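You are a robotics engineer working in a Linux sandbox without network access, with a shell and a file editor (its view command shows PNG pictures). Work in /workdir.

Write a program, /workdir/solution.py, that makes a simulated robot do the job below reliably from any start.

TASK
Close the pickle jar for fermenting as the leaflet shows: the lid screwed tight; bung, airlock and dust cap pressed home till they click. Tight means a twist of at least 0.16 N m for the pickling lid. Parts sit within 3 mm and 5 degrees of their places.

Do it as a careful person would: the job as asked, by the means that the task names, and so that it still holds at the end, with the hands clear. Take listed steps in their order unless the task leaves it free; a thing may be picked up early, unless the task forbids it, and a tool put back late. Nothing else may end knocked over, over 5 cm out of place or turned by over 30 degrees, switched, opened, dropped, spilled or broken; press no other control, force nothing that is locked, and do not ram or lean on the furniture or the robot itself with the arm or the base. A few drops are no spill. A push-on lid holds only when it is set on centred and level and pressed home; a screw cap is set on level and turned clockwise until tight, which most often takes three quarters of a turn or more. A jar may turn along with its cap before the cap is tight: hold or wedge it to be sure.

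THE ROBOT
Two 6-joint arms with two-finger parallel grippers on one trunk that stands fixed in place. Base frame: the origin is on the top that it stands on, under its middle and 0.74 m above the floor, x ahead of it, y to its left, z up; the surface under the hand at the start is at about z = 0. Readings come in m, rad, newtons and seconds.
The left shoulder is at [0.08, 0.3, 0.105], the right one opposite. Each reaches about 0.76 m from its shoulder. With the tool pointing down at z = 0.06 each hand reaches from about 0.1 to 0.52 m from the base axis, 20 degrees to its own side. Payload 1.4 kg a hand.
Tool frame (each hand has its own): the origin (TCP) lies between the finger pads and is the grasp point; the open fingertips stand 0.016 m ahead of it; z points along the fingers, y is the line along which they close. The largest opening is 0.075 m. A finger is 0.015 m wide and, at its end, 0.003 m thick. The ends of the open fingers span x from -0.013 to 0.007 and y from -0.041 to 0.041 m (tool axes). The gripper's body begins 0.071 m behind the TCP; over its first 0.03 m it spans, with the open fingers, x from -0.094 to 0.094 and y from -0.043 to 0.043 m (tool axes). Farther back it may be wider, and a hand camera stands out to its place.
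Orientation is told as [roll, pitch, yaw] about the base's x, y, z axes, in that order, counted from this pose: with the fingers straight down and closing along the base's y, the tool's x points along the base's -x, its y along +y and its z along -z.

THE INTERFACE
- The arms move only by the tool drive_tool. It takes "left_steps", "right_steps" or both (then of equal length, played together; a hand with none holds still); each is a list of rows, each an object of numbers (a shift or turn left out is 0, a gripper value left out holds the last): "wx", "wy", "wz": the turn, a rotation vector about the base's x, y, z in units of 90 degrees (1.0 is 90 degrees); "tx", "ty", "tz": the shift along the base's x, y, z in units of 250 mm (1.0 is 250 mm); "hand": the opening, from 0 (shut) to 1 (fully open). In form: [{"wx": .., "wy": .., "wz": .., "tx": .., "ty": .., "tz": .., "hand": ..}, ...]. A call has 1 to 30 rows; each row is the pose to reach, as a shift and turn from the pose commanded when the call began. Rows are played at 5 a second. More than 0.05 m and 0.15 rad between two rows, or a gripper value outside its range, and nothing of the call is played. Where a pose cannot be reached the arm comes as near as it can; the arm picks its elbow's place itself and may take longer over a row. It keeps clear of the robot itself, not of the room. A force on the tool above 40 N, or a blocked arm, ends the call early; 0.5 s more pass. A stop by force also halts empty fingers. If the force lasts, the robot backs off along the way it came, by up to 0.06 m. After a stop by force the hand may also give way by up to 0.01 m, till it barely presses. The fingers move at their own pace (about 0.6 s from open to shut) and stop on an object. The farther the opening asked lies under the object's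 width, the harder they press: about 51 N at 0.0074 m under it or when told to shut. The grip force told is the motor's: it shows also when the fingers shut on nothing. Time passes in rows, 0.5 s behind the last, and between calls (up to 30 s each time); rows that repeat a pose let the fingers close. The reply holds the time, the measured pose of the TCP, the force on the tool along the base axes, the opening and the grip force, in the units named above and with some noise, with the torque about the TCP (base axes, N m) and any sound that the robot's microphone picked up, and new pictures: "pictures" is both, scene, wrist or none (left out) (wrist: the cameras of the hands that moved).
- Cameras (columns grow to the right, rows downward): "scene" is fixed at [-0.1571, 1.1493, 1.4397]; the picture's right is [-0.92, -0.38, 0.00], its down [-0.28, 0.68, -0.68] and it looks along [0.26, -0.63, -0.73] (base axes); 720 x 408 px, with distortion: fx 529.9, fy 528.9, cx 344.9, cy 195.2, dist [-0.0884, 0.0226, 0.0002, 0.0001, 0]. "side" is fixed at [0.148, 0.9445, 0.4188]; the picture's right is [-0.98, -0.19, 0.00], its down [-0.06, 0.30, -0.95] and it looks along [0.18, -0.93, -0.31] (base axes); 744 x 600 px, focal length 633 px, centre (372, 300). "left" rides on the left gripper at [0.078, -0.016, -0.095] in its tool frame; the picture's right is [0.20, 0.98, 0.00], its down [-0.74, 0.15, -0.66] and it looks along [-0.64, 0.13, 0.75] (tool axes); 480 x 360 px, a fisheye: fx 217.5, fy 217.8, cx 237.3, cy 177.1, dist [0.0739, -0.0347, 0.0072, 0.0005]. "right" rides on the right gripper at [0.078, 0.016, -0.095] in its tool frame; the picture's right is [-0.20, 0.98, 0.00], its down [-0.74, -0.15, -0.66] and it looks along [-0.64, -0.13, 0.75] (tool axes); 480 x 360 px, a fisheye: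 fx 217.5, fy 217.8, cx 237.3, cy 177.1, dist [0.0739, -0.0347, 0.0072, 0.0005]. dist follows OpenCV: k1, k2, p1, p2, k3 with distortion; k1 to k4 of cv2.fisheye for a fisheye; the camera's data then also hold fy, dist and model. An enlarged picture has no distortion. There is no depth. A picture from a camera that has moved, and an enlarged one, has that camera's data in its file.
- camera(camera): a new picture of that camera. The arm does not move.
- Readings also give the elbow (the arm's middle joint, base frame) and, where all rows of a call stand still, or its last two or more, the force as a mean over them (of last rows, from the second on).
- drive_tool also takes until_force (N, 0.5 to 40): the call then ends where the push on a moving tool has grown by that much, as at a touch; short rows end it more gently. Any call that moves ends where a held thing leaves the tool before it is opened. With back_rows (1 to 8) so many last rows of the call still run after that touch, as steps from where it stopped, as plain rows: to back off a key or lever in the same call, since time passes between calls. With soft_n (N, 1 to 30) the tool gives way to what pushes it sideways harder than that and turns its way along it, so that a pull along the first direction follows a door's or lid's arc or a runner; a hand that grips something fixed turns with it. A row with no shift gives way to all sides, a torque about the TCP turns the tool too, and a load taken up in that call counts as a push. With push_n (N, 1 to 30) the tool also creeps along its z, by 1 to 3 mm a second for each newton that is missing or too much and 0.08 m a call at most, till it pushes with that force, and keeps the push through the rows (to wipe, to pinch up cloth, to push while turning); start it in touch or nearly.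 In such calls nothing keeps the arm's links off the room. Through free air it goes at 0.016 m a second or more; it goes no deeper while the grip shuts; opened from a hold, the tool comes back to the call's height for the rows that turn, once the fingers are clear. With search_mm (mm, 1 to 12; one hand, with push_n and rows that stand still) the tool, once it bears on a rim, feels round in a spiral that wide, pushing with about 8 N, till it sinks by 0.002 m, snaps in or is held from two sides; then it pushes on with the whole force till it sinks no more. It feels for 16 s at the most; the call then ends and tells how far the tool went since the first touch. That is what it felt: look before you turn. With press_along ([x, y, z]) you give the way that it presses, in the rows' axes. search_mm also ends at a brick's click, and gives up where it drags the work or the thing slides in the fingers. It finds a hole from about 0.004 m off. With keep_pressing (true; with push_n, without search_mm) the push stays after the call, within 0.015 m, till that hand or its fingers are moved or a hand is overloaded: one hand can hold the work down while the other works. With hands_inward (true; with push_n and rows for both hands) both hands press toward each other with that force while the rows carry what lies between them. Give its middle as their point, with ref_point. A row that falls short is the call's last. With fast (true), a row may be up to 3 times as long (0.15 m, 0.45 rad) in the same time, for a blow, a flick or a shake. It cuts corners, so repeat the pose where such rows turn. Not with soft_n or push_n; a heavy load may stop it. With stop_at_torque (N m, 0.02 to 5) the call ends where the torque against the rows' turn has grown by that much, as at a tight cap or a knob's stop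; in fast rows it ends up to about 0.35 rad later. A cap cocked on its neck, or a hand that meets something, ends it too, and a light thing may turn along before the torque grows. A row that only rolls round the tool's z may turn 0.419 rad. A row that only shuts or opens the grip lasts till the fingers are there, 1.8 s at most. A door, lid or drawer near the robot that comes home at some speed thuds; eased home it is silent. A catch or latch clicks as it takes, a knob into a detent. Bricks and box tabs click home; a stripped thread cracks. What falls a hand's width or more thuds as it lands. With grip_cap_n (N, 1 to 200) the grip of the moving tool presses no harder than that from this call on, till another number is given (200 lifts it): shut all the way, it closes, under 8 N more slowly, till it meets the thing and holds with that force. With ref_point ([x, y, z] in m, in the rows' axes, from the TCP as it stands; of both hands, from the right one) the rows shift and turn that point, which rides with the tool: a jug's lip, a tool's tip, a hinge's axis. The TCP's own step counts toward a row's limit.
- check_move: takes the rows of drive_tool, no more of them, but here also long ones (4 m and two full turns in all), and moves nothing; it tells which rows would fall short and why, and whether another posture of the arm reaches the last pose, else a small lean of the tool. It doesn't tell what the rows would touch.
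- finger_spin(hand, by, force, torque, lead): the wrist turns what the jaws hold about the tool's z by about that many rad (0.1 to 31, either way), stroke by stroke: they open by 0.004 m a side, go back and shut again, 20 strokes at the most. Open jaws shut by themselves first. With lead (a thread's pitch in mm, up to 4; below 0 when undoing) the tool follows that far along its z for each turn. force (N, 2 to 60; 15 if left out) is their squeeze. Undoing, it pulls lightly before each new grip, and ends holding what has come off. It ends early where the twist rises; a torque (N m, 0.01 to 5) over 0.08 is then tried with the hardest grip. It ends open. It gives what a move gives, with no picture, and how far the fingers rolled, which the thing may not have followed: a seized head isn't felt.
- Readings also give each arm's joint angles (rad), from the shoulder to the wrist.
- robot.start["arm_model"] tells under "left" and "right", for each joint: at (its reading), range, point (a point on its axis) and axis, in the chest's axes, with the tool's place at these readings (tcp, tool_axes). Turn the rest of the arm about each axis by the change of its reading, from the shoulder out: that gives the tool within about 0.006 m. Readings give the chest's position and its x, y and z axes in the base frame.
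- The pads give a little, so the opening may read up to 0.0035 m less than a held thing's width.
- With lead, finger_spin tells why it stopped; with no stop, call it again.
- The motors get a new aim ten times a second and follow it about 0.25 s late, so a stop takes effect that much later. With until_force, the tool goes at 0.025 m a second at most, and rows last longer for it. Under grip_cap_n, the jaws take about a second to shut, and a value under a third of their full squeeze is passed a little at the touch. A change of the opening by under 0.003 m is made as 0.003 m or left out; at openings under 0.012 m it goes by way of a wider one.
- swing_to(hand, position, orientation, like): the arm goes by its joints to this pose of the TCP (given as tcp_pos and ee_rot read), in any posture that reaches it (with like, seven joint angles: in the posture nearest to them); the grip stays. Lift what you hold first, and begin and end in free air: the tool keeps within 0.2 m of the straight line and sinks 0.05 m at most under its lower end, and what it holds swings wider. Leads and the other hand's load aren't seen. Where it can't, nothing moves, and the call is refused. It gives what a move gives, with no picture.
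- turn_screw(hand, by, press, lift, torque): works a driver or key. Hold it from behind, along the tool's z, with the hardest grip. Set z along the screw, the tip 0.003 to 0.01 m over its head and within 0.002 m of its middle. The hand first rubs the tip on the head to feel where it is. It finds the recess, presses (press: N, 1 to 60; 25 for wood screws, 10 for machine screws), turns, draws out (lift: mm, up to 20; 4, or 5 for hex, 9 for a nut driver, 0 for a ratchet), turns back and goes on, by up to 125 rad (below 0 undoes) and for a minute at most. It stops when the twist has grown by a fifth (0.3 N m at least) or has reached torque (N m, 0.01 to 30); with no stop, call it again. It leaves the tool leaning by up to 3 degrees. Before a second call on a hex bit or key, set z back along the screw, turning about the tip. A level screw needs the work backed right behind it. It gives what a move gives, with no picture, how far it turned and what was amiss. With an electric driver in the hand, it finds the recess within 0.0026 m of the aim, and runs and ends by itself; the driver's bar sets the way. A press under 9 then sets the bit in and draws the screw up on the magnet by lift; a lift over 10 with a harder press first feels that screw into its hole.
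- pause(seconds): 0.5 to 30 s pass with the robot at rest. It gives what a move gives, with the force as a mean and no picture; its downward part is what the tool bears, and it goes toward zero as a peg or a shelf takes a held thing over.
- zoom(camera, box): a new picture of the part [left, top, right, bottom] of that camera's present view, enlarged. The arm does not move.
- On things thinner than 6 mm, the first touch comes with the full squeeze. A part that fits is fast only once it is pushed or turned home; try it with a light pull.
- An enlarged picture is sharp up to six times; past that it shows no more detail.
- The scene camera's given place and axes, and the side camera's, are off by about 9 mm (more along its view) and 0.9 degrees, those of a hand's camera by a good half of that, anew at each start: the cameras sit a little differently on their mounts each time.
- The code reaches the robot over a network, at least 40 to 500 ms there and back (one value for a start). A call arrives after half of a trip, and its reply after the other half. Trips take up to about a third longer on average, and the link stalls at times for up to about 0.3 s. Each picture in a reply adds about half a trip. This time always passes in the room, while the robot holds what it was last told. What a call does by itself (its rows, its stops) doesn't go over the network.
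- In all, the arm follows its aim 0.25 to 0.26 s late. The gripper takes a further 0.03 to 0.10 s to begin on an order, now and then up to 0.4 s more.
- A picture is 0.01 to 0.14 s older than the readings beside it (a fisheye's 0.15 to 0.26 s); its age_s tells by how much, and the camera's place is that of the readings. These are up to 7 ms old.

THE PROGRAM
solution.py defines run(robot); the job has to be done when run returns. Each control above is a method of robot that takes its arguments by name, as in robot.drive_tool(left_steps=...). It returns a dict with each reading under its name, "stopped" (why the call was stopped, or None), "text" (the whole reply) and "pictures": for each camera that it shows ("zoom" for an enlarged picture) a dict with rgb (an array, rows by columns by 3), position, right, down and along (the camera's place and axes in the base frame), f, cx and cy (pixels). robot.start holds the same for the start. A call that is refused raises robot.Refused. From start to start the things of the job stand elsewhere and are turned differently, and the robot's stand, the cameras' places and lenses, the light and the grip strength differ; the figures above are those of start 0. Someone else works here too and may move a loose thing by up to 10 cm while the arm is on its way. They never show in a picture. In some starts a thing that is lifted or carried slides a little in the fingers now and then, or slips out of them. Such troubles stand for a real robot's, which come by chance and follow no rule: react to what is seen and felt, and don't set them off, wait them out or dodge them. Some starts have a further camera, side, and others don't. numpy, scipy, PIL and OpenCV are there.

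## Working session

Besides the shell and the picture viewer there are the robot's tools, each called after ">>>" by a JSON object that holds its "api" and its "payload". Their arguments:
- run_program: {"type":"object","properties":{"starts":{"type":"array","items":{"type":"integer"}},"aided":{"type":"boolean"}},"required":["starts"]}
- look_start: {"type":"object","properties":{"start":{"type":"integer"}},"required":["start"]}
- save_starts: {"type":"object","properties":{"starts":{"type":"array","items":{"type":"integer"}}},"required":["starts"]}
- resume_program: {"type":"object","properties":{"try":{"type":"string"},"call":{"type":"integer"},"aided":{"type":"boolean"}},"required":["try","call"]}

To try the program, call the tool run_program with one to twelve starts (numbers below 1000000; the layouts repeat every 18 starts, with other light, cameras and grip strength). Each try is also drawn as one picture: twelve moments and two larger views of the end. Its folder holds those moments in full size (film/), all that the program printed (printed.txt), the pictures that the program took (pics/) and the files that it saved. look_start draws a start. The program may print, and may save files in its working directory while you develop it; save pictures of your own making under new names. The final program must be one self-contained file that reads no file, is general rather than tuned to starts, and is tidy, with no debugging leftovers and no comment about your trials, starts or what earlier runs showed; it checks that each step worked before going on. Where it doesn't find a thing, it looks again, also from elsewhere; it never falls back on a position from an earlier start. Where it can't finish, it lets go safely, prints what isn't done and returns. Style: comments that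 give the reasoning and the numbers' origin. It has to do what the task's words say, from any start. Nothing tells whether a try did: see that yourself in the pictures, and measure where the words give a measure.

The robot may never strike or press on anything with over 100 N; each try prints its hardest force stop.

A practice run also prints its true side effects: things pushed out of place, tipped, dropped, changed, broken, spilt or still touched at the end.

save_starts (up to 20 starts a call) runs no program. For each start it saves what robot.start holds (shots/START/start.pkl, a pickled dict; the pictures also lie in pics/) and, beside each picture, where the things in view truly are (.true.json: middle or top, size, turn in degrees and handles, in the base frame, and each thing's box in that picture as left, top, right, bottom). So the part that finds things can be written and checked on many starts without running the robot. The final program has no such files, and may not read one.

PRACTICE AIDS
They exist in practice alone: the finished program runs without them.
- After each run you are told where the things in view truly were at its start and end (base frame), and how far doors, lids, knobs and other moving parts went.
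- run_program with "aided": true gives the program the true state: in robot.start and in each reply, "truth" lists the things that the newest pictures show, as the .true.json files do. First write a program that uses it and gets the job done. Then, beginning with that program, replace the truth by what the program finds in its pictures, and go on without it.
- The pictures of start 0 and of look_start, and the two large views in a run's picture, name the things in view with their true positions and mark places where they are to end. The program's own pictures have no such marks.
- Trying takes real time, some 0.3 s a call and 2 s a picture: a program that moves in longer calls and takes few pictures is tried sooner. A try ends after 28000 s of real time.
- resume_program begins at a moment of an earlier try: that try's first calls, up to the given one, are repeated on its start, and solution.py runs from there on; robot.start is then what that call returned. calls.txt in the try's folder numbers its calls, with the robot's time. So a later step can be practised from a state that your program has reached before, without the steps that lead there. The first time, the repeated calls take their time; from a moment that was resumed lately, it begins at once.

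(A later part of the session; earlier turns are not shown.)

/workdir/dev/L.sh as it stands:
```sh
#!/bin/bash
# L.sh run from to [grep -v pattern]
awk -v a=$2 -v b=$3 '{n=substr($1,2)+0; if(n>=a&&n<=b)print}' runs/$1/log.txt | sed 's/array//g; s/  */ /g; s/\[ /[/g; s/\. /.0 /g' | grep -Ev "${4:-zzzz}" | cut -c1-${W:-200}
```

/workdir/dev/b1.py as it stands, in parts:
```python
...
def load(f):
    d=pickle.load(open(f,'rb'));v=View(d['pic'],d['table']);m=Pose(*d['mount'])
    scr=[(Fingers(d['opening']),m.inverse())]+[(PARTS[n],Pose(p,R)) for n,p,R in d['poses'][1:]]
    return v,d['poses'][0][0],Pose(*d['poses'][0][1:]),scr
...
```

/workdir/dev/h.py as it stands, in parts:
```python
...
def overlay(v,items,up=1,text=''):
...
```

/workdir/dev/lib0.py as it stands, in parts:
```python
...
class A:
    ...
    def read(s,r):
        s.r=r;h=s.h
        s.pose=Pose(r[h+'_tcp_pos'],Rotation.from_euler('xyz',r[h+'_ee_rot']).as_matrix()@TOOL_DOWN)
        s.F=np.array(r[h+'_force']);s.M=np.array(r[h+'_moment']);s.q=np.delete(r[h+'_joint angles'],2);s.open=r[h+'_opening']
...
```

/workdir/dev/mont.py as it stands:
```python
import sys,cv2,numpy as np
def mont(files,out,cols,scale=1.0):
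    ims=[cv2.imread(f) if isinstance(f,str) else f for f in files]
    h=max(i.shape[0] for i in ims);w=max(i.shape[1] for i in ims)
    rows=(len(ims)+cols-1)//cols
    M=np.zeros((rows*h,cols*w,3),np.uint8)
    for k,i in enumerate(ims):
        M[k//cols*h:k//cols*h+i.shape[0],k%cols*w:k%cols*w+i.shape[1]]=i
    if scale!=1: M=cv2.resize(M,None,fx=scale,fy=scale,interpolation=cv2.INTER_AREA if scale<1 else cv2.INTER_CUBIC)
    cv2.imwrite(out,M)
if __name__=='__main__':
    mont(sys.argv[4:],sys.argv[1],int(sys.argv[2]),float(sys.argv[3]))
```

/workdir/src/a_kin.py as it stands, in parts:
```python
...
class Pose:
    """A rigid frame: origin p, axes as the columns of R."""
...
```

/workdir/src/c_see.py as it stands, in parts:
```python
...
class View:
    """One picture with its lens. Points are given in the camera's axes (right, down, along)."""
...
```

>>> {"api": "run_program", "payload": {"starts": [0,6,9,3], "aided": true}}

```text
start 0: the program ran to its end; ended at 549 s after 293 calls; force stops 0; side effects: pj dust is still touched; picture: runs/014_start0/film.png
truly, at the start (base frame, m): pressing disc middle [0.39, 0.095, 0.02], turned -143.0 degrees; stoneware weight middle [0.457, 0.36, 0.014], turned -89.0 degrees; day ring middle [0.261, 0.198, 0.006], turned 167.0 degrees; airlock bell middle [0.259, -0.182, 0.017], turned -38.0 degrees; pickling lid middle [0.168, 0.085, 0.021], turned -165.0 degrees; rubber bung middle [0.533, -0.233, 0.013], turned -75.0 degrees; airlock middle [0.225, -0.331, 0.038], turned 50.0 degrees; dust cap middle [0.323, -0.414, 0.007], turned 67.0 degrees; airlock block middle [0.39, -0.29, 0.014], turned -90.0 degrees; pickle jar middle [0.35, -0.07, 0.086], turned -90.0 degrees; pickling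 leaflet middle [0.66, 0.245, 0.133], turned -92.0 degrees; canning jar middle [0.7, -0.49, 0.059], turned -76.0 degrees; canning jar middle [0.67, -0.6, 0.059], turned -101.0 degrees
truly, at the end (base frame, m): pressing disc middle [0.351, -0.069, 0.14], turned -148.0 degrees; stoneware weight middle [0.35, -0.069, 0.139], turned -151.0 degrees; day ring middle [0.351, -0.07, 0.173], turned 137.0 degrees; airlock bell middle [0.352, -0.07, 0.231], turned -51.0 degrees; pickling lid middle [0.35, -0.07, 0.17], turned 68.0 degrees; rubber bung middle [0.35, -0.07, 0.192], turned -42.0 degrees; airlock middle [0.35, -0.07, 0.223], turned 129.0 degrees; dust cap middle [0.259, -0.43, 0.175], turned 58.0 degrees; airlock block middle [0.39, -0.29, 0.014], turned -90.0 degrees; pickle jar middle [0.35, -0.07, 0.086], turned -92.0 degrees; pickling leaflet middle [0.66, 0.245, 0.133], turned -92.0 degrees
the cap doesn't go in

start 6: the program ran to its end; ended at 443 s after 272 calls; force stops 0; side effects: pj lock is still touched; picture: runs/014_start6/film.png
truly, at the start (base frame, m): pressing disc middle [0.592, -0.085, 0.02], turned -69.0 degrees; stoneware weight middle [0.47, 0.273, 0.014], turned 162.0 degrees; day ring middle [0.37, 0.033, 0.006], turned 164.0 degrees; airlock bell middle [0.243, -0.392, 0.017], turned 141.0 degrees; pickling lid middle [0.429, 0.152, 0.021], turned -64.0 degrees; rubber bung middle [0.475, -0.263, 0.013], turned -121.0 degrees; airlock middle [0.266, -0.142, 0.038], turned -7.0 degrees; dust cap middle [0.445, -0.45, 0.007], turned 136.0 degrees; airlock block middle [0.44, -0.34, 0.014], turned -90.0 degrees; pickle jar middle [0.4, -0.12, 0.086], turned -90.0 degrees; pickling leaflet middle [0.692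, 0.213, 0.133], turned -91.0 degrees; canning jar middle [0.75, -0.54, 0.059], turned -76.0 degrees
truly, at the end (base frame, m): pressing disc middle [0.399, -0.122, 0.14], turned -79.0 degrees; stoneware weight middle [0.399, -0.122, 0.139], turned 61.0 degrees; day ring middle [0.4, -0.121, 0.173], turned 136.0 degrees; airlock bell middle [0.243, -0.392, 0.017], turned 141.0 degrees; pickling lid middle [0.399, -0.12, 0.17], turned -174.0 degrees; rubber bung middle [0.399, -0.12, 0.19], turned -168.0 degrees; airlock middle [0.262, -0.44, 0.159], turned -70.0 degrees; dust cap middle [0.445, -0.45, 0.007], turned 136.0 degrees; airlock block middle [0.44, -0.34, 0.014], turned -90.0 degrees; pickle jar middle [0.399, -0.12, 0.086], turned -90.0 degrees
the airlock doesn't go in

start 9: the program ran to its end; ended at 410 s after 254 calls; force stops 0; side effects: pj lock is still touched; picture: runs/014_start9/film.png
truly, at the start (base frame, m): pressing disc middle [0.285, 0.215, 0.02], turned 171.0 degrees; stoneware weight middle [0.156, 0.138, 0.014], turned -95.0 degrees; day ring middle [0.444, 0.036, 0.006], turned 140.0 degrees; airlock bell middle [0.121, -0.132, 0.017], turned -162.0 degrees; pickling lid middle [0.18, 0.043, 0.021], turned 171.0 degrees; rubber bung middle [0.43, -0.356, 0.013], turned 100.0 degrees; airlock middle [0.463, -0.051, 0.038], turned -114.0 degrees; dust cap middle [0.223, -0.139, 0.007], turned -170.0 degrees; pickling leaflet middle [0.529, 0.33, 0.133], turned -88.0 degrees; airlock block middle [0.34, -0.24, 0.014], turned -90.0 degrees; canning jar middle [0.65, -0.44, 0.059], turned -76.0 degrees; pickle jar middle [0.3, -0.02, 0.086], turned -90.0 degrees; canning jar middle [0.62, -0.55,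 0.059], turned -101.0 degrees
truly, at the end (base frame, m): pressing disc middle [0.3, -0.02, 0.14], turned 137.0 degrees; stoneware weight middle [0.3, -0.02, 0.139], turned -135.0 degrees; day ring middle [0.3, -0.019, 0.173], turned 172.0 degrees; airlock bell middle [0.121, -0.132, 0.017], turned -162.0 degrees; pickling lid middle [0.3, -0.02, 0.17], turned 63.0 degrees; rubber bung middle [0.3, -0.02, 0.19], turned 157.0 degrees; airlock middle [0.26, -0.439, 0.163], turned 172.0 degrees; dust cap middle [0.223, -0.139, 0.007], turned -170.0 degrees; airlock block middle [0.34, -0.24, 0.014], turned -90.0 degrees; pickling leaflet middle [0.529, 0.33, 0.133], turned -88.0 degrees; canning jar middle [0.62, -0.55, 0.059], turned -101.0 degrees; canning jar middle [0.65, -0.44, 0.059], turned -76.0 degrees; pickle jar middle [0.3, -0.02, 0.086], turned -92.0 degrees
the airlock doesn't go in

start 3: the program crashed; ended at 370 s after 212 calls; force stops 0; side effects: pj bung is still touched; picture: runs/014_start3/film.png
truly, at the start (base frame, m): pressing disc middle [0.167, 0.026, 0.02], turned -16.0 degrees; stoneware weight middle [0.079, 0.089, 0.014], turned -27.0 degrees; day ring middle [0.278, 0.249, 0.006], turned -61.0 degrees; airlock bell middle [0.318, -0.405, 0.017], turned 68.0 degrees; pickling lid middle [0.359, 0.104, 0.021], turned 53.0 degrees; rubber bung middle [0.168, -0.183, 0.013], turned 82.0 degrees; airlock middle [0.514, -0.186, 0.038], turned 134.0 degrees; dust cap middle [0.288, -0.276, 0.007], turned 44.0 degrees; airlock block middle [0.39, -0.29, 0.014], turned -90.0 degrees; pickle jar middle [0.35, -0.07, 0.086], turned -90.0 degrees; pickling leaflet middle [0.587, 0.109, 0.133], turned -80.0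 degrees; canning jar middle [0.7, -0.49, 0.059], turned -76.0 degrees; canning jar middle [0.67, -0.6, 0.059], turned -101.0 degrees
truly, at the end (base frame, m): pressing disc middle [0.348, -0.07, 0.14], turned -52.0 degrees; stoneware weight middle [0.349, -0.07, 0.139], turned 54.0 degrees; day ring middle [0.35, -0.071, 0.173], turned -93.0 degrees; airlock bell middle [0.318, -0.405, 0.017], turned 68.0 degrees; pickling lid middle [0.35, -0.07, 0.17], turned -57.0 degrees; rubber bung middle [0.35, -0.07, 0.19], turned 159.0 degrees; airlock middle [0.514, -0.186, 0.038], turned 134.0 degrees; dust cap middle [0.288, -0.276, 0.007], turned 44.0 degrees; pickle jar middle [0.35, -0.07, 0.086], turned -92.0 degrees; airlock block middle [0.39, -0.29, 0.014], turned -90.0 degrees; pickling leaflet middle [0.587, 0.109, 0.133], turned -80.0 degrees
the jar can't be made out
Traceback (most recent call last):
  File "/workdir/src/i_job.py", line 298, in run
    job.park(arm)
    ~~~~~~~~^^^^^
  File "/workdir/src/i_job.py", line 23, in park
    arm.travel(arm.rest, self.table.obstacles())
    ~~~~~~~~~~^^^^^^^^^^^^^^^^^^^^^^^^^^^^^^^^^^
  File "/workdir/src/e_arm.py", line 248, in travel
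    stopped = self.drive(poses + poses[-1:] * 2, opening)
  File "/workdir/src/e_arm.py", line 136, in drive
    reply = self.robot.drive_tool(**{f"{self.side}_steps": rows}, **options)
  File "<string>", line 42, in call
Refused: row 1 steps farther than a row can; nothing moved
```

```bash
cd /workdir; for r in runs/014_*; do echo $r; grep -E 'INSPECT|JAM|DROPPED|NOT THERE|STATE.*done' $r/log.txt | sed 's/  */ /g' | cut -c1-170; tail -3 $r/printed.txt; done
```

```text
runs/014_start0
[44] INSPECT disc sup 0.87 169 [ 0.5 0.8 119.6] [0.1 0.1] <disc [ 0 1 140] tilt 0 yaw -146.0>
[44] STATE disc_done
[73] INSPECT weight sup 0.82 164 [ -0.6 1. 124.7] [ 0.2 -0.1] <weight [ -1 1 139] tilt 0 yaw -148.0>
[73] STATE weight_done
[137] STATE lid_done
[159] INSPECT ring sup 0.97 123 [ 1.4 0.3 167.3] [-0.3 -0.1] <ring [ 1 0 173] tilt 0 yaw 137.0>
[159] STATE ring_done
[194] INSPECT bung sup 0.84 257 [ -0.2 -0.2 178.2] [-0.3 -0.2] snappop <bung [ 0 0 192] tilt 0 yaw -43.0>
[194] STATE bung_done
[225] INSPECT airlock sup 0.93 122 [ 3. 1.8 182.1] [-0.8 -0.5] snap <airlock [ 0 0 223] tilt 0 yaw 130.0>
[225] STATE airlock_done
[247] INSPECT bell sup 0.4 188 [ -1. -1.7 213.8] [-1.5 -1.2] snap <bell [ 1 -1 231] tilt 0 yaw -50.0>
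[247] STATE bell_done
[270] JAM [0. 0.5 7.2]
[277] JAM [1.4 1.2 7.5]
[284] JAM [3. 2.4 8.1]
[291] JAM [3.2 3.1 8. ]
the cap doesn't go in
runs/014_start3
[62] INSPECT disc sup 0.88 171 [ -0.5 -0.3 119.5] [0.1 0.1] <disc [ -1 0 140] tilt 0 yaw -50.0>
[62] STATE disc_done
[93] INSPECT weight sup 0.84 160 [ 0.4 -0.7 124.3] [-0.1 -0.1] <weight [ 0 0 139] tilt 0 yaw 56.0>
[93] STATE weight_done
[156] STATE lid_done
[182] INSPECT ring sup 0.93 111 [ 0.3 -0.6 167.1] [-0.2 -0.1] <ring [ 0 -1 173] tilt 0 yaw -93.0>
[182] STATE ring_done
Refused: row 1 steps farther than a row can; nothing moved
runs/014_start6
[25] measure disc sup 0.16 168 wob 0.18 moved [ 5.1 -3.7 -2.3] axis [-4. 0.6] err [-16.8 42.4 -2. ] off [-0. -0. -0.3 1.2 0.7 -1.3] NOT THERE
[56] INSPECT disc sup 0.9 168 [ -0.7 -0.3 119.5] [-0. 0.] <disc [ -1 0 140] tilt 0 yaw -79.0>
[56] STATE disc_done
[101] INSPECT weight sup 0.89 163 [ -0.1 -0.6 124.6] [0.3 0. ] <weight [ 0 -1 139] tilt 0 yaw 61.0>
[101] STATE weight_done
[170] STATE lid_done
[194] INSPECT ring sup 0.96 112 [ 0.3 -0.1 167.2] [-0.3 -0.1] <ring [ 1 -1 173] tilt 0 yaw 136.0>
[194] STATE ring_done
[230] INSPECT bung sup 0.8 224 [ 0.2 0.1 176.9] [-0.4 -0.1] snap <bung [ 0 0 190] tilt 0 yaw -168.0>
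[230] STATE bung_done
[249] JAM [-0.4 -0.6 15.3]
[256] JAM [-0.6 -0.2 15.3]
[263] JAM [ 1. -0.2 15.1]
[270] JAM [-0.1 -0.9 15.4]
the airlock doesn't go in
runs/014_start9
[40] INSPECT disc sup 0.85 170 [ 0.9 0.3 119.6] [ 0. -0.] <disc [ 1 0 140] tilt 0 yaw 139.0>
[40] STATE disc_done
[69] INSPECT weight sup 0.81 165 [ 0.2 0.8 124.1] [-0.1 0.1] <weight [ 0 0 139] tilt 0 yaw -133.0>
[69] STATE weight_done
[133] STATE lid_done
[157] INSPECT ring sup 0.93 123 [ 0.1 0.5 167.3] [-0.2 0.4] <ring [ 0 1 173] tilt 0 yaw 172.0>
[157] STATE ring_done
[192] INSPECT bung sup 0.8 218 [ 0.2 0.1 177. ] [-0.2 -0.3] snap <bung [ 0 0 190] tilt 0 yaw 157.0>
[192] STATE bung_done
[217] JAM [-0.2 -1.4 15.7]
[228] JAM [-0.2 -1. 15.4]
[239] JAM [-0.4 -0.6 15.4]
[252] JAM [-1.8 -0.6 15.4]
the airlock doesn't go in
```

```bash
cd /workdir && cat > dev/S.sh <<'E'
#!/bin/bash
# short log
W=${W:-190} dev/L.sh $1 $2 $3 "${4:-zzzz}|travel|update" | sed 's/ t=[0-9]* / /; s/ yaw [-0-9.]*>/>/g; s/\.0 / /g; s/\[0\.,0\.,0\.\]//g; s/{.grip_cap_n.: \([0-9]*\)}/cap\1/; s/{.until_force.: \([0-9]*\)}/uf\1/'
E
chmod +x dev/S.sh; dev/S.sh 014_start0 176 225 'measure|lag'
```

```text
[176] held bung sup 0.83 235 wob 0.07 moved [-0 -0 -0.] 0 pinch 0.4 21.22 <bung [0 1 208] tilt 0>
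[176] jar sup 0.71 230 wob 0.12 moved [0.5 -0.5 0.2] axis [0 -0.1] err [-4.4 -3.8 0.8] off [0 0.3 -0.4 2.2 0.5 -3.5]
[176] REL [-0.4 0.7 208 ] foot [-0.4 0.7 195 ] axis [-0.1 0.3] <bung [0 1 208] tilt 0>
[176] STATE bung_over
[177] r 9r [0.6,-0.3,-17.8] [0.2,0.,-0.3] uf5 -> [345.1,-69.1,213.2] F [0.3,0.3,3.3] M [0.02,-0.04,-0.03] o 31.5 51 
[178] held bung sup 0.78 195 wob 0.07 moved [-0 -0 -0.] 0.01 pinch 0.4 21.21 <bung [0 0 192] tilt 0>
[178] jar sup 0.76 190 wob 0.11 moved [-0.3 0 -0.3] axis [0 -0.1] err [-3.8 -4.4 0.8] off [0 0.3 -0.4 2.2 0.6 -3.6]
[178] REL [0.1 0.3 191.4] foot [0.1 0.2 178.4] axis [0.2 0.3] <bung [0 0 192] tilt 0>
[179] r 5r [-1.5,-1.,-2.7] [-0.4,0.6,0.] -> [344.6,-68.7,212.7] F [-0.3,0.5,4.9] M [-0.01,-0.01,-0.03] o 31.5 51.4 
[180] r 8r [-7.8,-6.9,-8.2] [-2.1,2.5,-0.1] -> [344.8,-69.3,211.1] F [-1.8,-0.3,10.] M [0.01,-0.03,0.01] o 31.5 51 
[181] r 8r [-9.9,-8.4,-7.7] [-2.4,2.8,-0.] -> [343.5,-70.2,209.9] F [-0.6,0.,15.9] M [0.05,-0.06,-0.01] o 31.5 51.1 
[182] r 6r [-3.6,-2.7,-2.6] [-0.8,1.,0.] -> [343.1,-71.4,208.3] F [-1.3,-0.1,19.7] M [0.01,-0.07,-0.01] o 31.5 50.5 
[183] r 6r [-4.2,-1.4,-2.6] [-0.5,1.2,0.1] -> [342.,-70.2,207.] F [-1.2,-0.6,19.8] M [0.03,-0.08,0.] o 31.5 50.7 
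[184] r 7r [-8.,-6.,-5.] [-1.7,2.3,0.] -> [341.8,-70.,203.1] F [1.4,-0.5,22.3] M [0.03,-0.09,-0.02] o 31.5 50.4 
[185] r 6r [-0.9,-1.6,-3.8] [-0.7,0.6,-0.] -> [341.9,-70.2,202.1] F [-0.5,-1.,26.5] M [-0.12,-0.05,0.01] o 31.5 51.3 {'heard': 'snap'}
[186] r 5r [-1.2,-1.6,-0.8] [-0.4,0.3,-0.] -> [342.1,-70.7,202.1] F [0.3,-0.1,26.1] M [-0.02,-0.1,-0.03] o 31.5 50.5 
[187] held bung sup 0.75 154 wob 0.07 moved [-0 -0 0.] 0.05 pinch 0.4 21.2 <bung [0 0 191] tilt 0>
[187] jar sup 0.69 192 wob 0.11 moved [-3.5 -2.1 -10 ] axis [1.7 1.5] err [-4.1 -4.5 0.5] off [0 0.3 -0.4 2.2 0.6 -3.6]
[187] REL [0.3 0.4 190.6] foot [0.1 0.2 177.6] axis [1.1 0.8] <bung [0 0 191] tilt 0>
[188] r 9r [11.5,10.4,10.9] [3.2,-3.7,0.1] -> [342.5,-70.2,208.5] F [-0.9,-1.1,19.9] M [-0.01,-0.11,-0.06] o 31.5 51.2 
[189] r 11r [13.4,12.4,17.4] [4.1,-4.7,0.1] -> [342.8,-68.5,212.7] F [1.3,0.5,0.8] M [0.03,-0.04,0.05] o 31.5 50.9 {'heard': 'pop'}
[190] r 6r [4.5,2.1,1.6] [0.5,-1.1,-0.1] -> [343.8,-68.8,212.6] F [-0.4,-0.8,1.8] M [0.02,-0.02,0.] o 31.5 50.6 
[191] held bung sup 0.67 235 wob 0.07 moved [0.1 -0 0 ] 0.03 pinch 0.4 21.25 <bung [0 0 192] tilt 1>
[191] jar sup 0.7 211 wob 0.11 moved [2.9 3 9.5] axis [-0.3 -0.3] err [-6.3 -5.4 -8.4] off [0 0.3 -0.4 1.9 0.5 -3.7]
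[191] REL [-0.5 -0.1 191.4] foot [-0.6 -0.2 178.4] axis [0.3 0.1] <bung [0 0 192] tilt 1>
[192] r 3r   cap200 -> [342.3,-68.6,212.6] F [1.,1.1,3.1] M [-0.05,-0.02,0.04] o 45.2 0.1 
[193] r 5r [4.9,5.3,38.1] [1.6,-1.4,-0.2] -> [343.5,-66.,247.3] F [-0.1,-1.4,-0.7] M [-0.02,0.01,0.02] o 45.4 0 
[194] jar sup 0.69 206 wob 0.12 moved [0.3 -0.2 0.3] axis [-0.1 -0.2] err [-3.9 -2.9 0.7] off [0 0.3 -0.4 2 0.6 -3.7]
[194] INSPECT bung sup 0.84 257 [-0.2 -0.2 178.2] [-0.3 -0.2] snappop <bung [0 0 192] tilt 0>
[194] STATE bung_done
[194] PLAN airlock 1.34 right 36 twist -30 direct 1.34 via None
[195] r 15r [-106.7,-260.6,-108.2] [0.8,-7.2,-79.4] -> [234.3,-328.,139.3] F [-0.6,0.5,0.6] M [-0.01,-0.01,-0.01] o 59.4 0 
[198] r 11r [-10.,-4.1,-37.1] [-1.5,-0.2,-1.2] uf8 -> [225.3,-331.7,101.9] F [-0.2,-0.3,1.1] M [0.03,0.02,-0.04] o 59.4 0 
[200] r 8r [-0.,0.6,-24.5] [-0.3,-0.1,-0.2] uf8 -> [225.4,-331.9,77.7] F [-0.4,-0.1,0.5] M [-0.01,0.,-0.01] o 59.4 0.1 
[202] r 3r [-0.4,-0.2,-3.7] [-0.1,0.,0.1] -> [225.7,-331.9,74.3] F [-0.2,0.7,1.] M [0.,0.04,0.] o 59.4 0 
[203] r 3r   cap200 -> [225.8,-332.,74.5] F [0.4,0.6,0.2] M [0.01,0.03,0.03] o 34.5 50.8 
[204] r 7r [9.6,-1.1,65.6] [-0.1,0.,0.1] -> [235.3,-333.,138.3] F [-0.6,0.8,-1.6] M [0.,-0.03,-0.02] o 34.5 50.8 
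[205] held airlock sup 0.85 122 wob 0.1 moved [-0.3 0 -0.3] 0.65 pinch 1 62.17 <airlock [-116 -262 102] tilt 1>
[206] r 15r [111.6,259.1,158.6] [-2.5,0.5,80.3] -> [346.2,-76.,296.4] F [0.7,1.,0.9] M [0.,-0.02,0.02] o 34.5 51.1 
[207] held airlock sup 0.83 122 wob 0.07 moved [0 0 -0.] 0.01 pinch 1 62.17 <airlock [-1 -8 259] tilt 2>
[207] jar sup 0.7 424 wob 0.21 moved [-3.1 5.5 1.3] axis [1 -1.1] err [-3.8 -3.5 0.7] off [-0 0.3 -0.5 2 -1.3 -3.5]
[207] REL [1.5 -7 257.5] foot [2 -7.7 219.6] axis [-0.7 1.1] <airlock [-1 -8 259] tilt 2>
[208] r 5r [-1.1,5.7,-7.2] [1.,0.7,-0.6] uf8 -> [345.3,-69.,289.9] F [-0.9,-0.7,-2.8] M [0.01,0.01,0.01] o 34.5 51.1 
[209] held airlock sup 0.79 122 wob 0.06 moved [0 -0 -0.] 0.01 pinch 1 62.16 <airlock [-2 -2 253] tilt 1>
[209] jar sup 0.71 390 wob 0.17 moved [-0.4 1.2 0.1] axis [0.1 -0.3] err [-3.3 -1 2 ] off [-0 0.4 -0.4 1.8 -0.7 -4.7]
[209] REL [0.8 -0.3 251.4] foot [0.8 -0.6 213.4] axis [0 0.5] <airlock [-2 -2 253] tilt 1>
[210] r 4r [-0.3,0.8,-5.9] [0.4,0.,-0.2] uf8 -> [345.3,-67.8,283.1] F [0.5,1.4,0.6] M [0.01,0.02,0.01] o 34.5 50.7 
[211] held airlock sup 0.79 122 wob 0.06 moved [-0 -0 -0.] 0 pinch 1 62.14 <airlock [-2 0 246] tilt 1>
[211] jar sup 0.7 373 wob 0.15 moved [-0.6 0.6 0.1] axis [0.2 -0.1] err [-3.2 -0.5 1.7] off [-0 0.4 -0.4 1.8 -0.6 -4.8]
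[211] REL [0.5 0.7 244.5] foot [0.5 0.6 206.5] axis [-0.1 0.2] <airlock [-2 0 246] tilt 1>
[211] STATE airlock_over
[212] r 10r [-0.6,0.3,-21.5] [0.2,0.,-0.1] uf5 -> [345.7,-66.9,263.5] F [1.1,0.2,-0.2] M [0.01,-0.01,0.] o 34.5 51.1 
[213] held airlock sup 0.8 112 wob 0.06 moved [-0 0 -0.] 0.01 pinch 1 62.13 <airlock [-1 0 226] tilt 1>
[213] jar sup 0.68 285 wob 0.13 moved [0.4 -0.4 -0.3] axis [0.2 0.3] err [-3.3 0 1.6] off [-0 0.4 -0.4 1.7 -0.5 -4.9]
[213] REL [1.3 1.6 225.3] foot [1.7 1.8 187.3] axis [-0.6 -0.3] <airlock [-1 0 226] tilt 1>
[214] r 7r [-4.2,-5.1,-8.7] [-1.9,1.9,-0.2] -> [346.3,-67.9,260.3] F [1.3,0.,1.9] M [-0.01,-0.08,-0.01] o 34.5 50.6 
[215] r 9r [-8.7,-7.9,-12.5] [-2.8,3.2,-0.1] -> [345.8,-67.7,258.3] F [-0.2,-0.3,10.5] M [0.02,-0.04,0.] o 34.5 50.9 
[216] r 8r [-8.3,-6.2,-7.2] [-1.9,2.5,0.1] -> [345.7,-68.8,255.6] F [0.2,-0.2,15.7] M [-0.01,0.,0.] o 34.5 51.2 {'heard': 'snap'}
[217] r 5r [1.3,1.1,1.7] [0.4,-0.5,0.] -> [345.7,-68.6,255.8] F [-0.1,0.5,15.2] M [0.03,0.03,-0.01] o 34.5 51.4 
[218] held airlock sup 0.83 112 wob 0.06 moved [0 -0 -0.] 0.01 pinch 1 62.13 <airlock [0 0 222] tilt 1>
[218] jar sup 0.59 226 wob 0.13 moved [-1.6 -2.6 -3.1] axis [2.1 1.6] err [-2.1 0.7 1.6] off [-0 0.5 -0.4 1.5 -0.6 -4.9]
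[218] REL [2.2 1.6 220.9] foot [2.2 1.4 182.9] axis [0 0.3] <airlock [0 0 222] tilt 1>
[219] r 8r [8.9,6.1,10.3] [2.2,-3.,-0.1] -> [346.8,-68.,258.1] F [0.,1.,6.1] M [0.1,-0.07,0.] o 34.5 51.4 
[220] r 7r [6.2,4.3,6.7] [1.4,-2.,-0.1] -> [346.9,-67.9,259.2] F [0.3,0.6,1.3] M [0.1,-0.06,0.01] o 34.5 51.6 
[221] r 5r [1.7,1.7,1.] [0.4,-0.4,0.] -> [347.2,-68.1,259.3] F [1.1,0.9,1.2] M [0.07,-0.12,0.01] o 34.5 51.3 
[222] held airlock sup 0.84 112 wob 0.06 moved [0 0 0.] 0.02 pinch 1 62.14 <airlock [0 0 223] tilt 1>
[222] jar sup 0.62 258 wob 0.13 moved [1.6 1.2 2.7] axis [0.1 -0.1] err [-2 -0.5 -0.6] off [-0 0.5 -0.4 1 -0.6 -4.9]
[222] REL [1.8 1.4 221.5] foot [2.2 1.5 183.5] axis [-0.6 -0.1] <airlock [0 0 223] tilt 1>
[223] r 3r   cap200 -> [342.5,-71.2,256.5] F [-0.3,0.3,0.] M [0.03,-0.03,-0.01] o 47.5 0.1 
[224] r 6r [0.3,2.,45.1] [0.6,-0.4,-0.3] -> [341.9,-70.3,299.] F [-1.9,-1.1,-2.] M [0.03,-0.03,0.04] o 47.5 0.1 
[225] jar sup 0.62 166 wob 0.12 moved [0.7 0.9 -0.2] axis [-0.5 -0.5] err [-0 0.7 1.9] off [-0 0.5 -0.3 1 -0.6 -5 ]
[225] INSPECT airlock sup 0.93 122 [3 1.8 182.1] [-0.8 -0.5] snap <airlock [0 0 223] tilt 0>
[225] STATE airlock_done
[225] PLAN bell 1.36 right 40 twist 20 direct 1.36 via None
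```

```bash
cd /workdir && dev/S.sh 014_start6 213 256 'measure|lag|held|jar sup' | cut -c1-150; echo; dev/S.sh 014_start9 175 218 'measure|lag|held|jar sup' | grep -E 'REL|heard|^\[18|^\[17' | cut -c1-150
```

```text
[213] REL [-0.4 -0.6 207 ] foot [-0.4 -0.6 194 ] axis [0.1 0 ] <bung [0 -1 207] tilt 0>
[213] STATE bung_over
[214] r 9r [0.,0.5,-17.7] [0.,-0.1,0.] uf5 -> [398.9,-117.6,211.7] F [-0.2,0.6,4.] M [0.,-0.01,-0.01] o 31.6 53 
[215] REL [0.3 0.2 191.3] foot [0.3 0.2 178.3] axis [0 -0.] <bung [1 0 192] tilt 0>
[216] r 5r [-2.2,0.8,-2.] [0.1,0.7,0.2] -> [398.8,-117.7,211.3] F [0.,-0.6,6.5] M [-0.02,0.06,-0.01] o 31.6 52.6 
[217] r 6r [-2.4,-1.5,-4.3] [-0.6,1.1,-0.] -> [398.7,-117.3,210.5] F [-1.3,-0.7,10.1] M [-0.03,0.09,-0.01] o 31.6 52.6 
[218] r 7r [-5.5,-3.8,-4.7] [-1.1,1.7,-0.1] -> [398.5,-117.8,209.7] F [-2.4,-1.2,12.7] M [-0.02,0.01,-0.04] o 31.6 53.3 
[219] r 9r [-13.1,-7.4,-7.7] [-2.1,3.7,-0.] -> [396.3,-118.3,208.] F [-0.5,-0.8,19.7] M [0.01,-0.05,0.] o 31.6 52.9 
[220] r 6r [-6.1,-4.,-2.8] [-1.1,1.6,-0.] -> [395.3,-118.9,206.3] F [0.1,-0.2,20.9] M [0.03,-0.08,-0.01] o 31.6 52.8 
[221] r 6r [-3.4,-1.7,-3.4] [-0.6,1.2,0.] -> [395.6,-119.4,203.3] F [-0.7,-0.5,20.9] M [0.04,-0.12,-0.04] o 31.6 53 {'heard': 'snap'}
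[222] r 5r [-1.4,-1.2,-2.7] [-0.5,0.7,-0.] -> [395.5,-119.1,201.2] F [0.7,0.7,23.3] M [0.01,-0.05,-0.01] o 31.6 53 
[223] REL [0.2 0.1 190.2] foot [-0 -0.1 177.2] axis [1.1 0.6] <bung [0 0 190] tilt 0>
[224] r 8r [10.5,5.4,8.6] [1.8,-3.4,-0.] -> [396.9,-119.8,207.3] F [-2.2,0.5,19.] M [0.07,-0.15,0.] o 31.6 52.6 
[225] r 9r [9.9,5.7,14.7] [2.2,-4.,0.] -> [397.9,-118.8,210.5] F [4.1,1.6,2.2] M [-0.08,0.04,-0.04] o 31.6 53.1 
[226] r 8r [11.2,6.7,4.5] [1.7,-2.8,0.] -> [398.4,-118.,210.9] F [1.9,0.1,0.9] M [0.,0.,0.01] o 31.6 52.9 
[227] REL [-0.1 -0.1 190.2] foot [-0 -0.1 177.2] axis [-0.2 -0.1] <bung [0 0 190] tilt 0>
[228] r 3r   cap200 -> [397.7,-117.7,211.] F [1.,0.5,1.1] M [0.02,-0.02,0.01] o 44.7 0.1 
[229] r 5r [1.7,1.3,34.5] [0.2,-0.6,-0.2] -> [398.9,-116.8,244.9] F [-0.2,0.1,-0.1] M [0.02,-0.03,0.01] o 44.7 0.1 
[230] INSPECT bung sup 0.8 224 [0.2 0.1 176.9] [-0.4 -0.1] snap <bung [0 0 190] tilt 0>
[230] STATE bung_done
[230] PLAN airlock 1.38 right 36 twist -10 direct 1.38 via None
[231] r 11r [-135.3,-30.1,-107.3] [6.,-9.7,-1.3] -> [264.2,-149.2,136.7] F [-0.9,0.1,-0.8] M [-0.03,-0.03,0.01] o 58.7 0.1 
[234] r 11r [2.5,8.7,-35.6] [0.1,-0.6,-0.] uf8 -> [265.5,-139.2,103.] F [0.6,0.,0.3] M [-0.03,0.02,-0.01] o 58.7 0 
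[236] r 8r [-0.,-0.3,-25.9] [-0.1,-0.3,-0.1] uf8 -> [265.1,-139.1,77.1] F [0.4,-0.6,0.2] M [-0.02,0.04,0.02] o 58.7 0 
[238] r 3r [0.3,0.2,-3.8] [-0.1,-0.2,-0.2] -> [266.,-139.5,73.1] F [-0.2,-0.7,-1.] M [0.,0.04,0.02] o 58.7 0 
[239] r 3r   cap200 -> [266.4,-139.1,72.9] F [0.3,-0.3,0.7] M [-0.02,-0.04,-0.01] o 34.5 52.5 
[240] r 7r [0.2,-7.9,65.3] [0.1,-0.2,0.1] -> [265.8,-145.2,137.9] F [-0.4,-0.9,-0.7] M [0.,-0.03,-0.04] o 34.5 52.7 
[242] r 12r [131.3,26.8,158.5] [-1.4,0.2,1.8] -> [397.2,-120.2,297.3] F [-1.9,0.,-1.5] M [-0.03,-0.03,0.01] o 34.3 52.5 
[243] REL [-0.6 -1.2 262.4] foot [-0.6 -1.1 224.4] axis [-0.1 -0.1] <airlock [-4 -3 264] tilt 1>
[244] r 6r [0.3,0.6,-11.5] [-0.,0.2,-0.1] uf8 -> [396.9,-119.1,284.7] F [0.9,0.9,0.7] M [-0.01,0.01,0.05] o 34.3 52.8 
[245] REL [-0.3 -1.1 249.5] foot [-0.5 -1.3 211.5] axis [0.2 0.3] <airlock [-3 -3 251] tilt 1>
[246] r 4r [-0.,0.8,-5.2] [0.2,-0.1,-0.1] uf8 -> [397.1,-118.1,278.7] F [1.3,-0.5,0.6] M [-0.04,0.01,0.03] o 34.3 52.6 
[247] REL [0.1 -0.2 243.4] foot [0.1 -0.3 205.4] axis [0.1 0.2] <airlock [-3 -2 245] tilt 1>
[247] STATE airlock_over
[248] r 10r [-0.2,-0.1,-21.6] [0.1,-0.,0.1] uf5 -> [396.7,-118.6,275.2] F [-1.,-0.5,-1.] M [0.,0.01,0.01] o 34.3 52.6 stopped in row 4 (right hand): t
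[249] REL [-0.5 -0.6 240.3] foot [-0.4 -0.6 202.3] axis [-0.1 0.1] <airlock [-4 -2 241] tilt 1>
[249] JAM [-0.4 -0.6 15.3]
[250] r 2r [1.7,0.,6.8] [0.1,-0.3,-0.2] -> [399.1,-118.5,282.] F [-0.1,-0.3,0.] M [0.03,-0.03,-0.02] o 34.3 53.5 
[251] r 3r [-0.8,0.3,3.7] [-0.1,0.4,0.2] uf9 -> [398.2,-118.5,286.3] F [0.1,-0.8,-0.2] M [0.,-0.02,0.02] o 34.3 52.9 
[252] REL [1.1 0.3 251.4] foot [1.4 0.4 213.4] axis [-0.6 -0.2] <airlock [-2 -2 252] tilt 0>
[253] r 4r [-0.3,-0.4,-6.7] [-0.1,0.4,0.] uf9 -> [397.5,-118.2,279.3] F [-0.2,-0.5,0.2] M [0.02,0.02,0.] o 34.3 53 
[254] REL [-0.1 0.3 244.3] foot [-0.4 0.2 206.3] axis [0.4 0.2] <airlock [-3 -2 245] tilt 1>
[254] STATE airlock_over
[255] r 10r [-0.,-0.6,-21.9] [0.2,-0.3,0.] uf6 -> [397.3,-118.6,275.3] F [-0.7,-0.9,-1.] M [0.,0.04,0.] o 34.3 53.4 stopped in row 4 (right hand): the
[256] REL [-0.5 -0.2 240.3] foot [-0.6 -0.2 202.3] axis [0.3 0.1] <airlock [-3 -2 241] tilt 1>
[256] JAM [-0.6 -0.2 15.3]

[175] REL [-0.2 -0.2 206.8] foot [-0.3 -0.4 193.8] axis [0.2 0.6] <bung [0 0 207] tilt 1>
[175] STATE bung_over
[176] r 8r [-0.3,-0.4,-17.2] [0.4,-0.1,0.] uf5 -> [302.3,-24.9,212.] F [-0.4,-0.1,-0.6] M [0.,0.01,0.02] o 30.5 57 stopped in row 8 (right hand): the 
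[177] REL [-0.1 -0.2 191.6] foot [-0.1 -0.1 178.6] axis [0.1 -0.3] <bung [0 0 192] tilt 0>
[178] r 8r [-6.8,-6.6,-8.] [-2.2,2.1,0.1] -> [301.7,-25.3,210.6] F [-0.5,0.,8.2] M [-0.02,0.02,0.04] o 30.5 56.8 
[179] r 7r [-5.9,-6.9,-4.9] [-1.9,1.6,-0.] -> [301.2,-25.7,209.7] F [-1.3,0.,12.1] M  o 30.5 57.3 
[180] r 7r [-5.2,-5.7,-4.] [-1.6,1.5,0.] -> [301.,-27.1,208.9] F [-0.4,-0.6,14.5] M [0.04,-0.04,-0.01] o 30.5 56.8 
[181] r 6r [-4.,-4.3,-4.1] [-1.4,1.2,0.] -> [299.9,-27.5,207.3] F [-0.4,0.3,18.8] M [0.04,-0.08,-0.01] o 30.5 57.3 
[182] r 6r [-2.1,-2.6,-2.6] [-0.8,0.7,-0.] -> [300.,-28.1,205.8] F [0.3,0.2,21.2] M [0.06,-0.05,-0.01] o 30.5 56.9 
[183] r 6r [-2.6,-2.1,-3.2] [-0.8,0.9,0.] -> [299.5,-27.,203.3] F [0.5,0.4,21.4] M [0.08,-0.09,0.02] o 30.5 56.6 {'heard': 'snap'}
[184] r 5r [-1.9,-1.,-2.7] [-0.5,0.7,0.] -> [299.1,-26.1,201.6] F [1.1,-0.9,22.3] M [0.08,-0.1,0.02] o 30.5 56.9 
[185] REL [-0.1 0.2 190.3] foot [-0.4 -0 177.3] axis [1.2 0.8] <bung [0 0 190] tilt 0>
[186] r 8r [9.1,7.3,8.3] [2.4,-2.8,-0.1] -> [300.2,-26.2,207.4] F [-0.6,0.1,17.5] M [0.03,0.02,-0.02] o 30.5 57.3 
[187] r 11r [13.7,14.6,17.2] [4.9,-4.5,-0.] -> [302.1,-25.1,210.6] F [0.1,0.6,-1.8] M [0.24,-0.03,0.05] o 30.5 57.6 
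[188] r 5r [-0.3,-0.,-1.7] [-0.2,0.2,0.] -> [301.9,-25.1,210.2] F [0.3,0.3,1.9] M [0.08,0.06,0.03] o 30.5 56.7 
[189] REL [-0.3 -0.2 190.3] foot [-0.4 -0 177.3] axis [0.2 -0.5] <bung [0 0 190] tilt 0>
[205] REL [1.2 2.9 258.8] foot [1.4 3 220.8] axis [-0.2 -0.1] <airlock [-2 1 260] tilt 0>
[207] REL [-1.7 -0.6 250.5] foot [-1.7 -0.7 212.5] axis [-0 0.2] <airlock [-4 -3 252] tilt 1>
[209] REL [-1.9 -1 245.1] foot [-1.8 -1.2 207.1] axis [-0.1 0.2] <airlock [-5 -3 246] tilt 1>
[211] REL [-0.1 -1.3 245.5] foot [-0.1 -1.2 207.5] axis [0 -0.1] <airlock [-3 -4 246] tilt 0>
[213] REL [0.3 -1.1 245.2] foot [0.4 -1.1 207.2] axis [-0 -0.] <airlock [-2 -3 246] tilt 1>
[215] REL [0.6 -0.7 245.2] foot [0.6 -0.7 207.2] axis [-0 0.] <airlock [-2 -3 246] tilt 1>
[217] REL [-0.4 -1.6 240.7] foot [-0.2 -1.4 202.7] axis [-0.3 -0.3] <airlock [-3 -4 242] tilt 0>
```

```bash
cd /workdir && python dev/mont.py pics/m.jpg 3 1 runs/014_start6/o/24[79]_airlock_jar.jpg runs/014_start9/o/217_airlock_jar.jpg runs/014_start0/o/247_bell_done.jpg runs/014_start0/o/268_cap_jar.jpg runs/014_start0/o/270_cap_jar.jpg
```

```text
(no output)
```

View /workdir/pics/m.jpg

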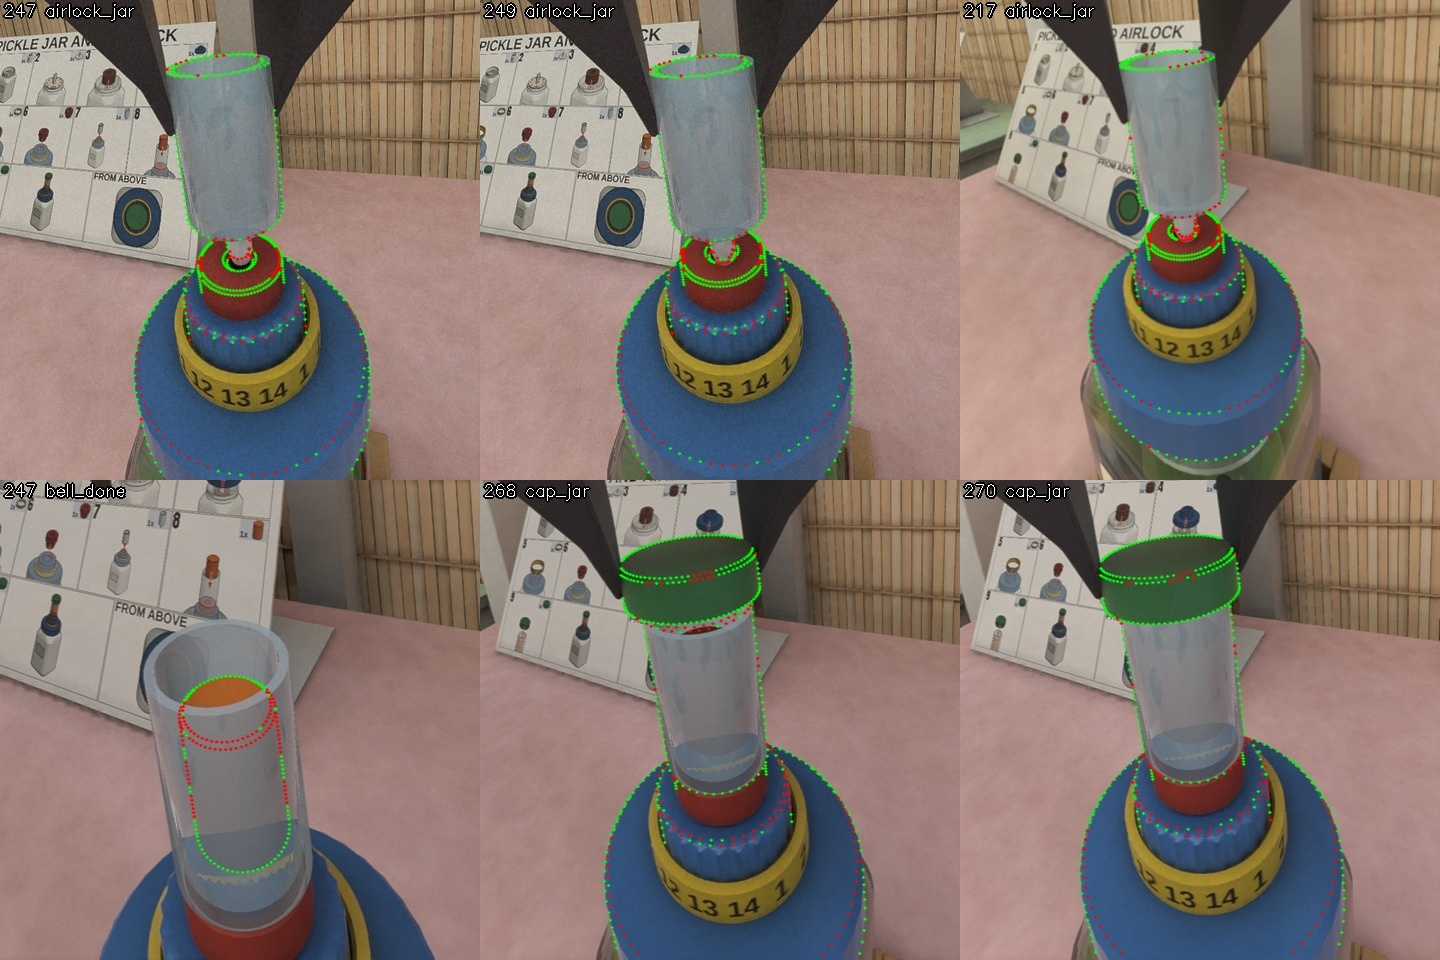

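```bash
cd /workdir && cat > dev/raw.py <<'E'
exec(open('dev/h.py').read())
# raw.py scale  file:x0,y0,x1,y1[:o] ...   (coordinates in the upright picture)
ims=[];k=float(sys.argv[1])
for a in sys.argv[2:]:
    f,b,*o=a.split(':');d=pickle.load(open(glob.glob('runs/'+f+'*.pkl')[0],'rb'));v=View(d['pic'],d['table'])
    x0,y0,x1,y1=[int(int(x)*k) for x in b.split(',')]
    items=[(PARTS[n],Pose(p,R),[]) for n,p,R in d['poses'] if n in PARTS] if o else []
    ims.append(overlay(v,items,k)[y0:y1,x0:x1])
mont(ims,'pics/m.jpg',len(ims),1)
E
ls runs/014_start0/o | grep -E 'airlock|bell|cap' | grep pkl | tr '\n' ' '; python dev/raw.py 2.2 014_start0/o/201_air:130,0,360,480 014_start0/o/205_air:130,0,360,480 014_start0/o/247_bell_done:110,100,340,480; python - <<'E'
import pickle
d=pickle.load(open('/workdir/runs/014_start0/o/247_bell_done.pkl','rb'))
for n in ('airlock','bung','bell','lid','cap','jar'): print(d['T'][n])
E
```

```text
007_cap.pkl 014_airlock.pkl 015_bell.pkl 197_airlock.pkl 199_airlock.pkl 201_airlock.pkl 205_airlock_held.pkl 207_airlock_jar.pkl 209_airlock_jar.pkl 211_airlock_jar.pkl 213_airlock_jar.pkl 218_airlock_jar.pkl 222_airlock_jar.pkl 225_airlock_done.pkl 225_airlock_jar.pkl 228_bell.pkl 230_bell.pkl 232_bell.pkl 236_bell_held.pkl 238_bell_jar.pkl 240_bell_jar.pkl 242_bell_jar.pkl 244_bell_jar.pkl 247_bell_done.pkl 247_bell_jar.pkl 250_cap.pkl 252_cap.pkl 254_cap.pkl 258_cap_held.pkl 260_cap_jar.pkl 262_cap_jar.pkl 264_cap_jar.pkl 266_cap_jar.pkl 268_cap_jar.pkl 270_cap_jar.pkl 273_cap_jar.pkl 275_cap_jar.pkl 277_cap_jar.pkl 280_cap_jar.pkl 282_cap_jar.pkl 284_cap_jar.pkl 287_cap_jar.pkl 289_cap_jar.pkl 291_cap_jar.pkl {'name': 'airlock', 'centre': [0.35, -0.07, 0.223], 'size': [0.036, 0.036, 0.076], 'yaw': 130.0, 'tilt': 0, 'foot_top_z': [0.185, 0.261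]}
{'name': 'rubber bung', 'centre': [0.35, -0.07, 0.192], 'size': [0.033, 0.031, 0.026], 'yaw': -41.0, 'tilt': 0, 'foot_top_z': [0.179, 0.205]}
{'name': 'airlock bell', 'centre': [0.351, -0.071, 0.231], 'size': [0.024, 0.024, 0.033], 'yaw': -50.0, 'tilt': 0, 'foot_top_z': [0.215, 0.248]}
{'name': 'pickling lid', 'centre': [0.35, -0.07, 0.17], 'size': [0.095, 0.095, 0.042], 'yaw': 68.0, 'tilt': 0, 'foot_top_z': [0.149, 0.191]}
{'name': 'dust cap', 'centre': [0.323, -0.414, 0.007], 'size': [0.044, 0.044, 0.013], 'yaw': 67.0, 'tilt': 0, 'foot_top_z': [0.0, 0.013]}
{'name': 'pickle jar', 'centre': [0.35, -0.07, 0.086], 'size': [0.092, 0.092, 0.155], 'yaw': -92.0, 'tilt': 0, 'foot_top_z': [0.008, 0.163]}
```

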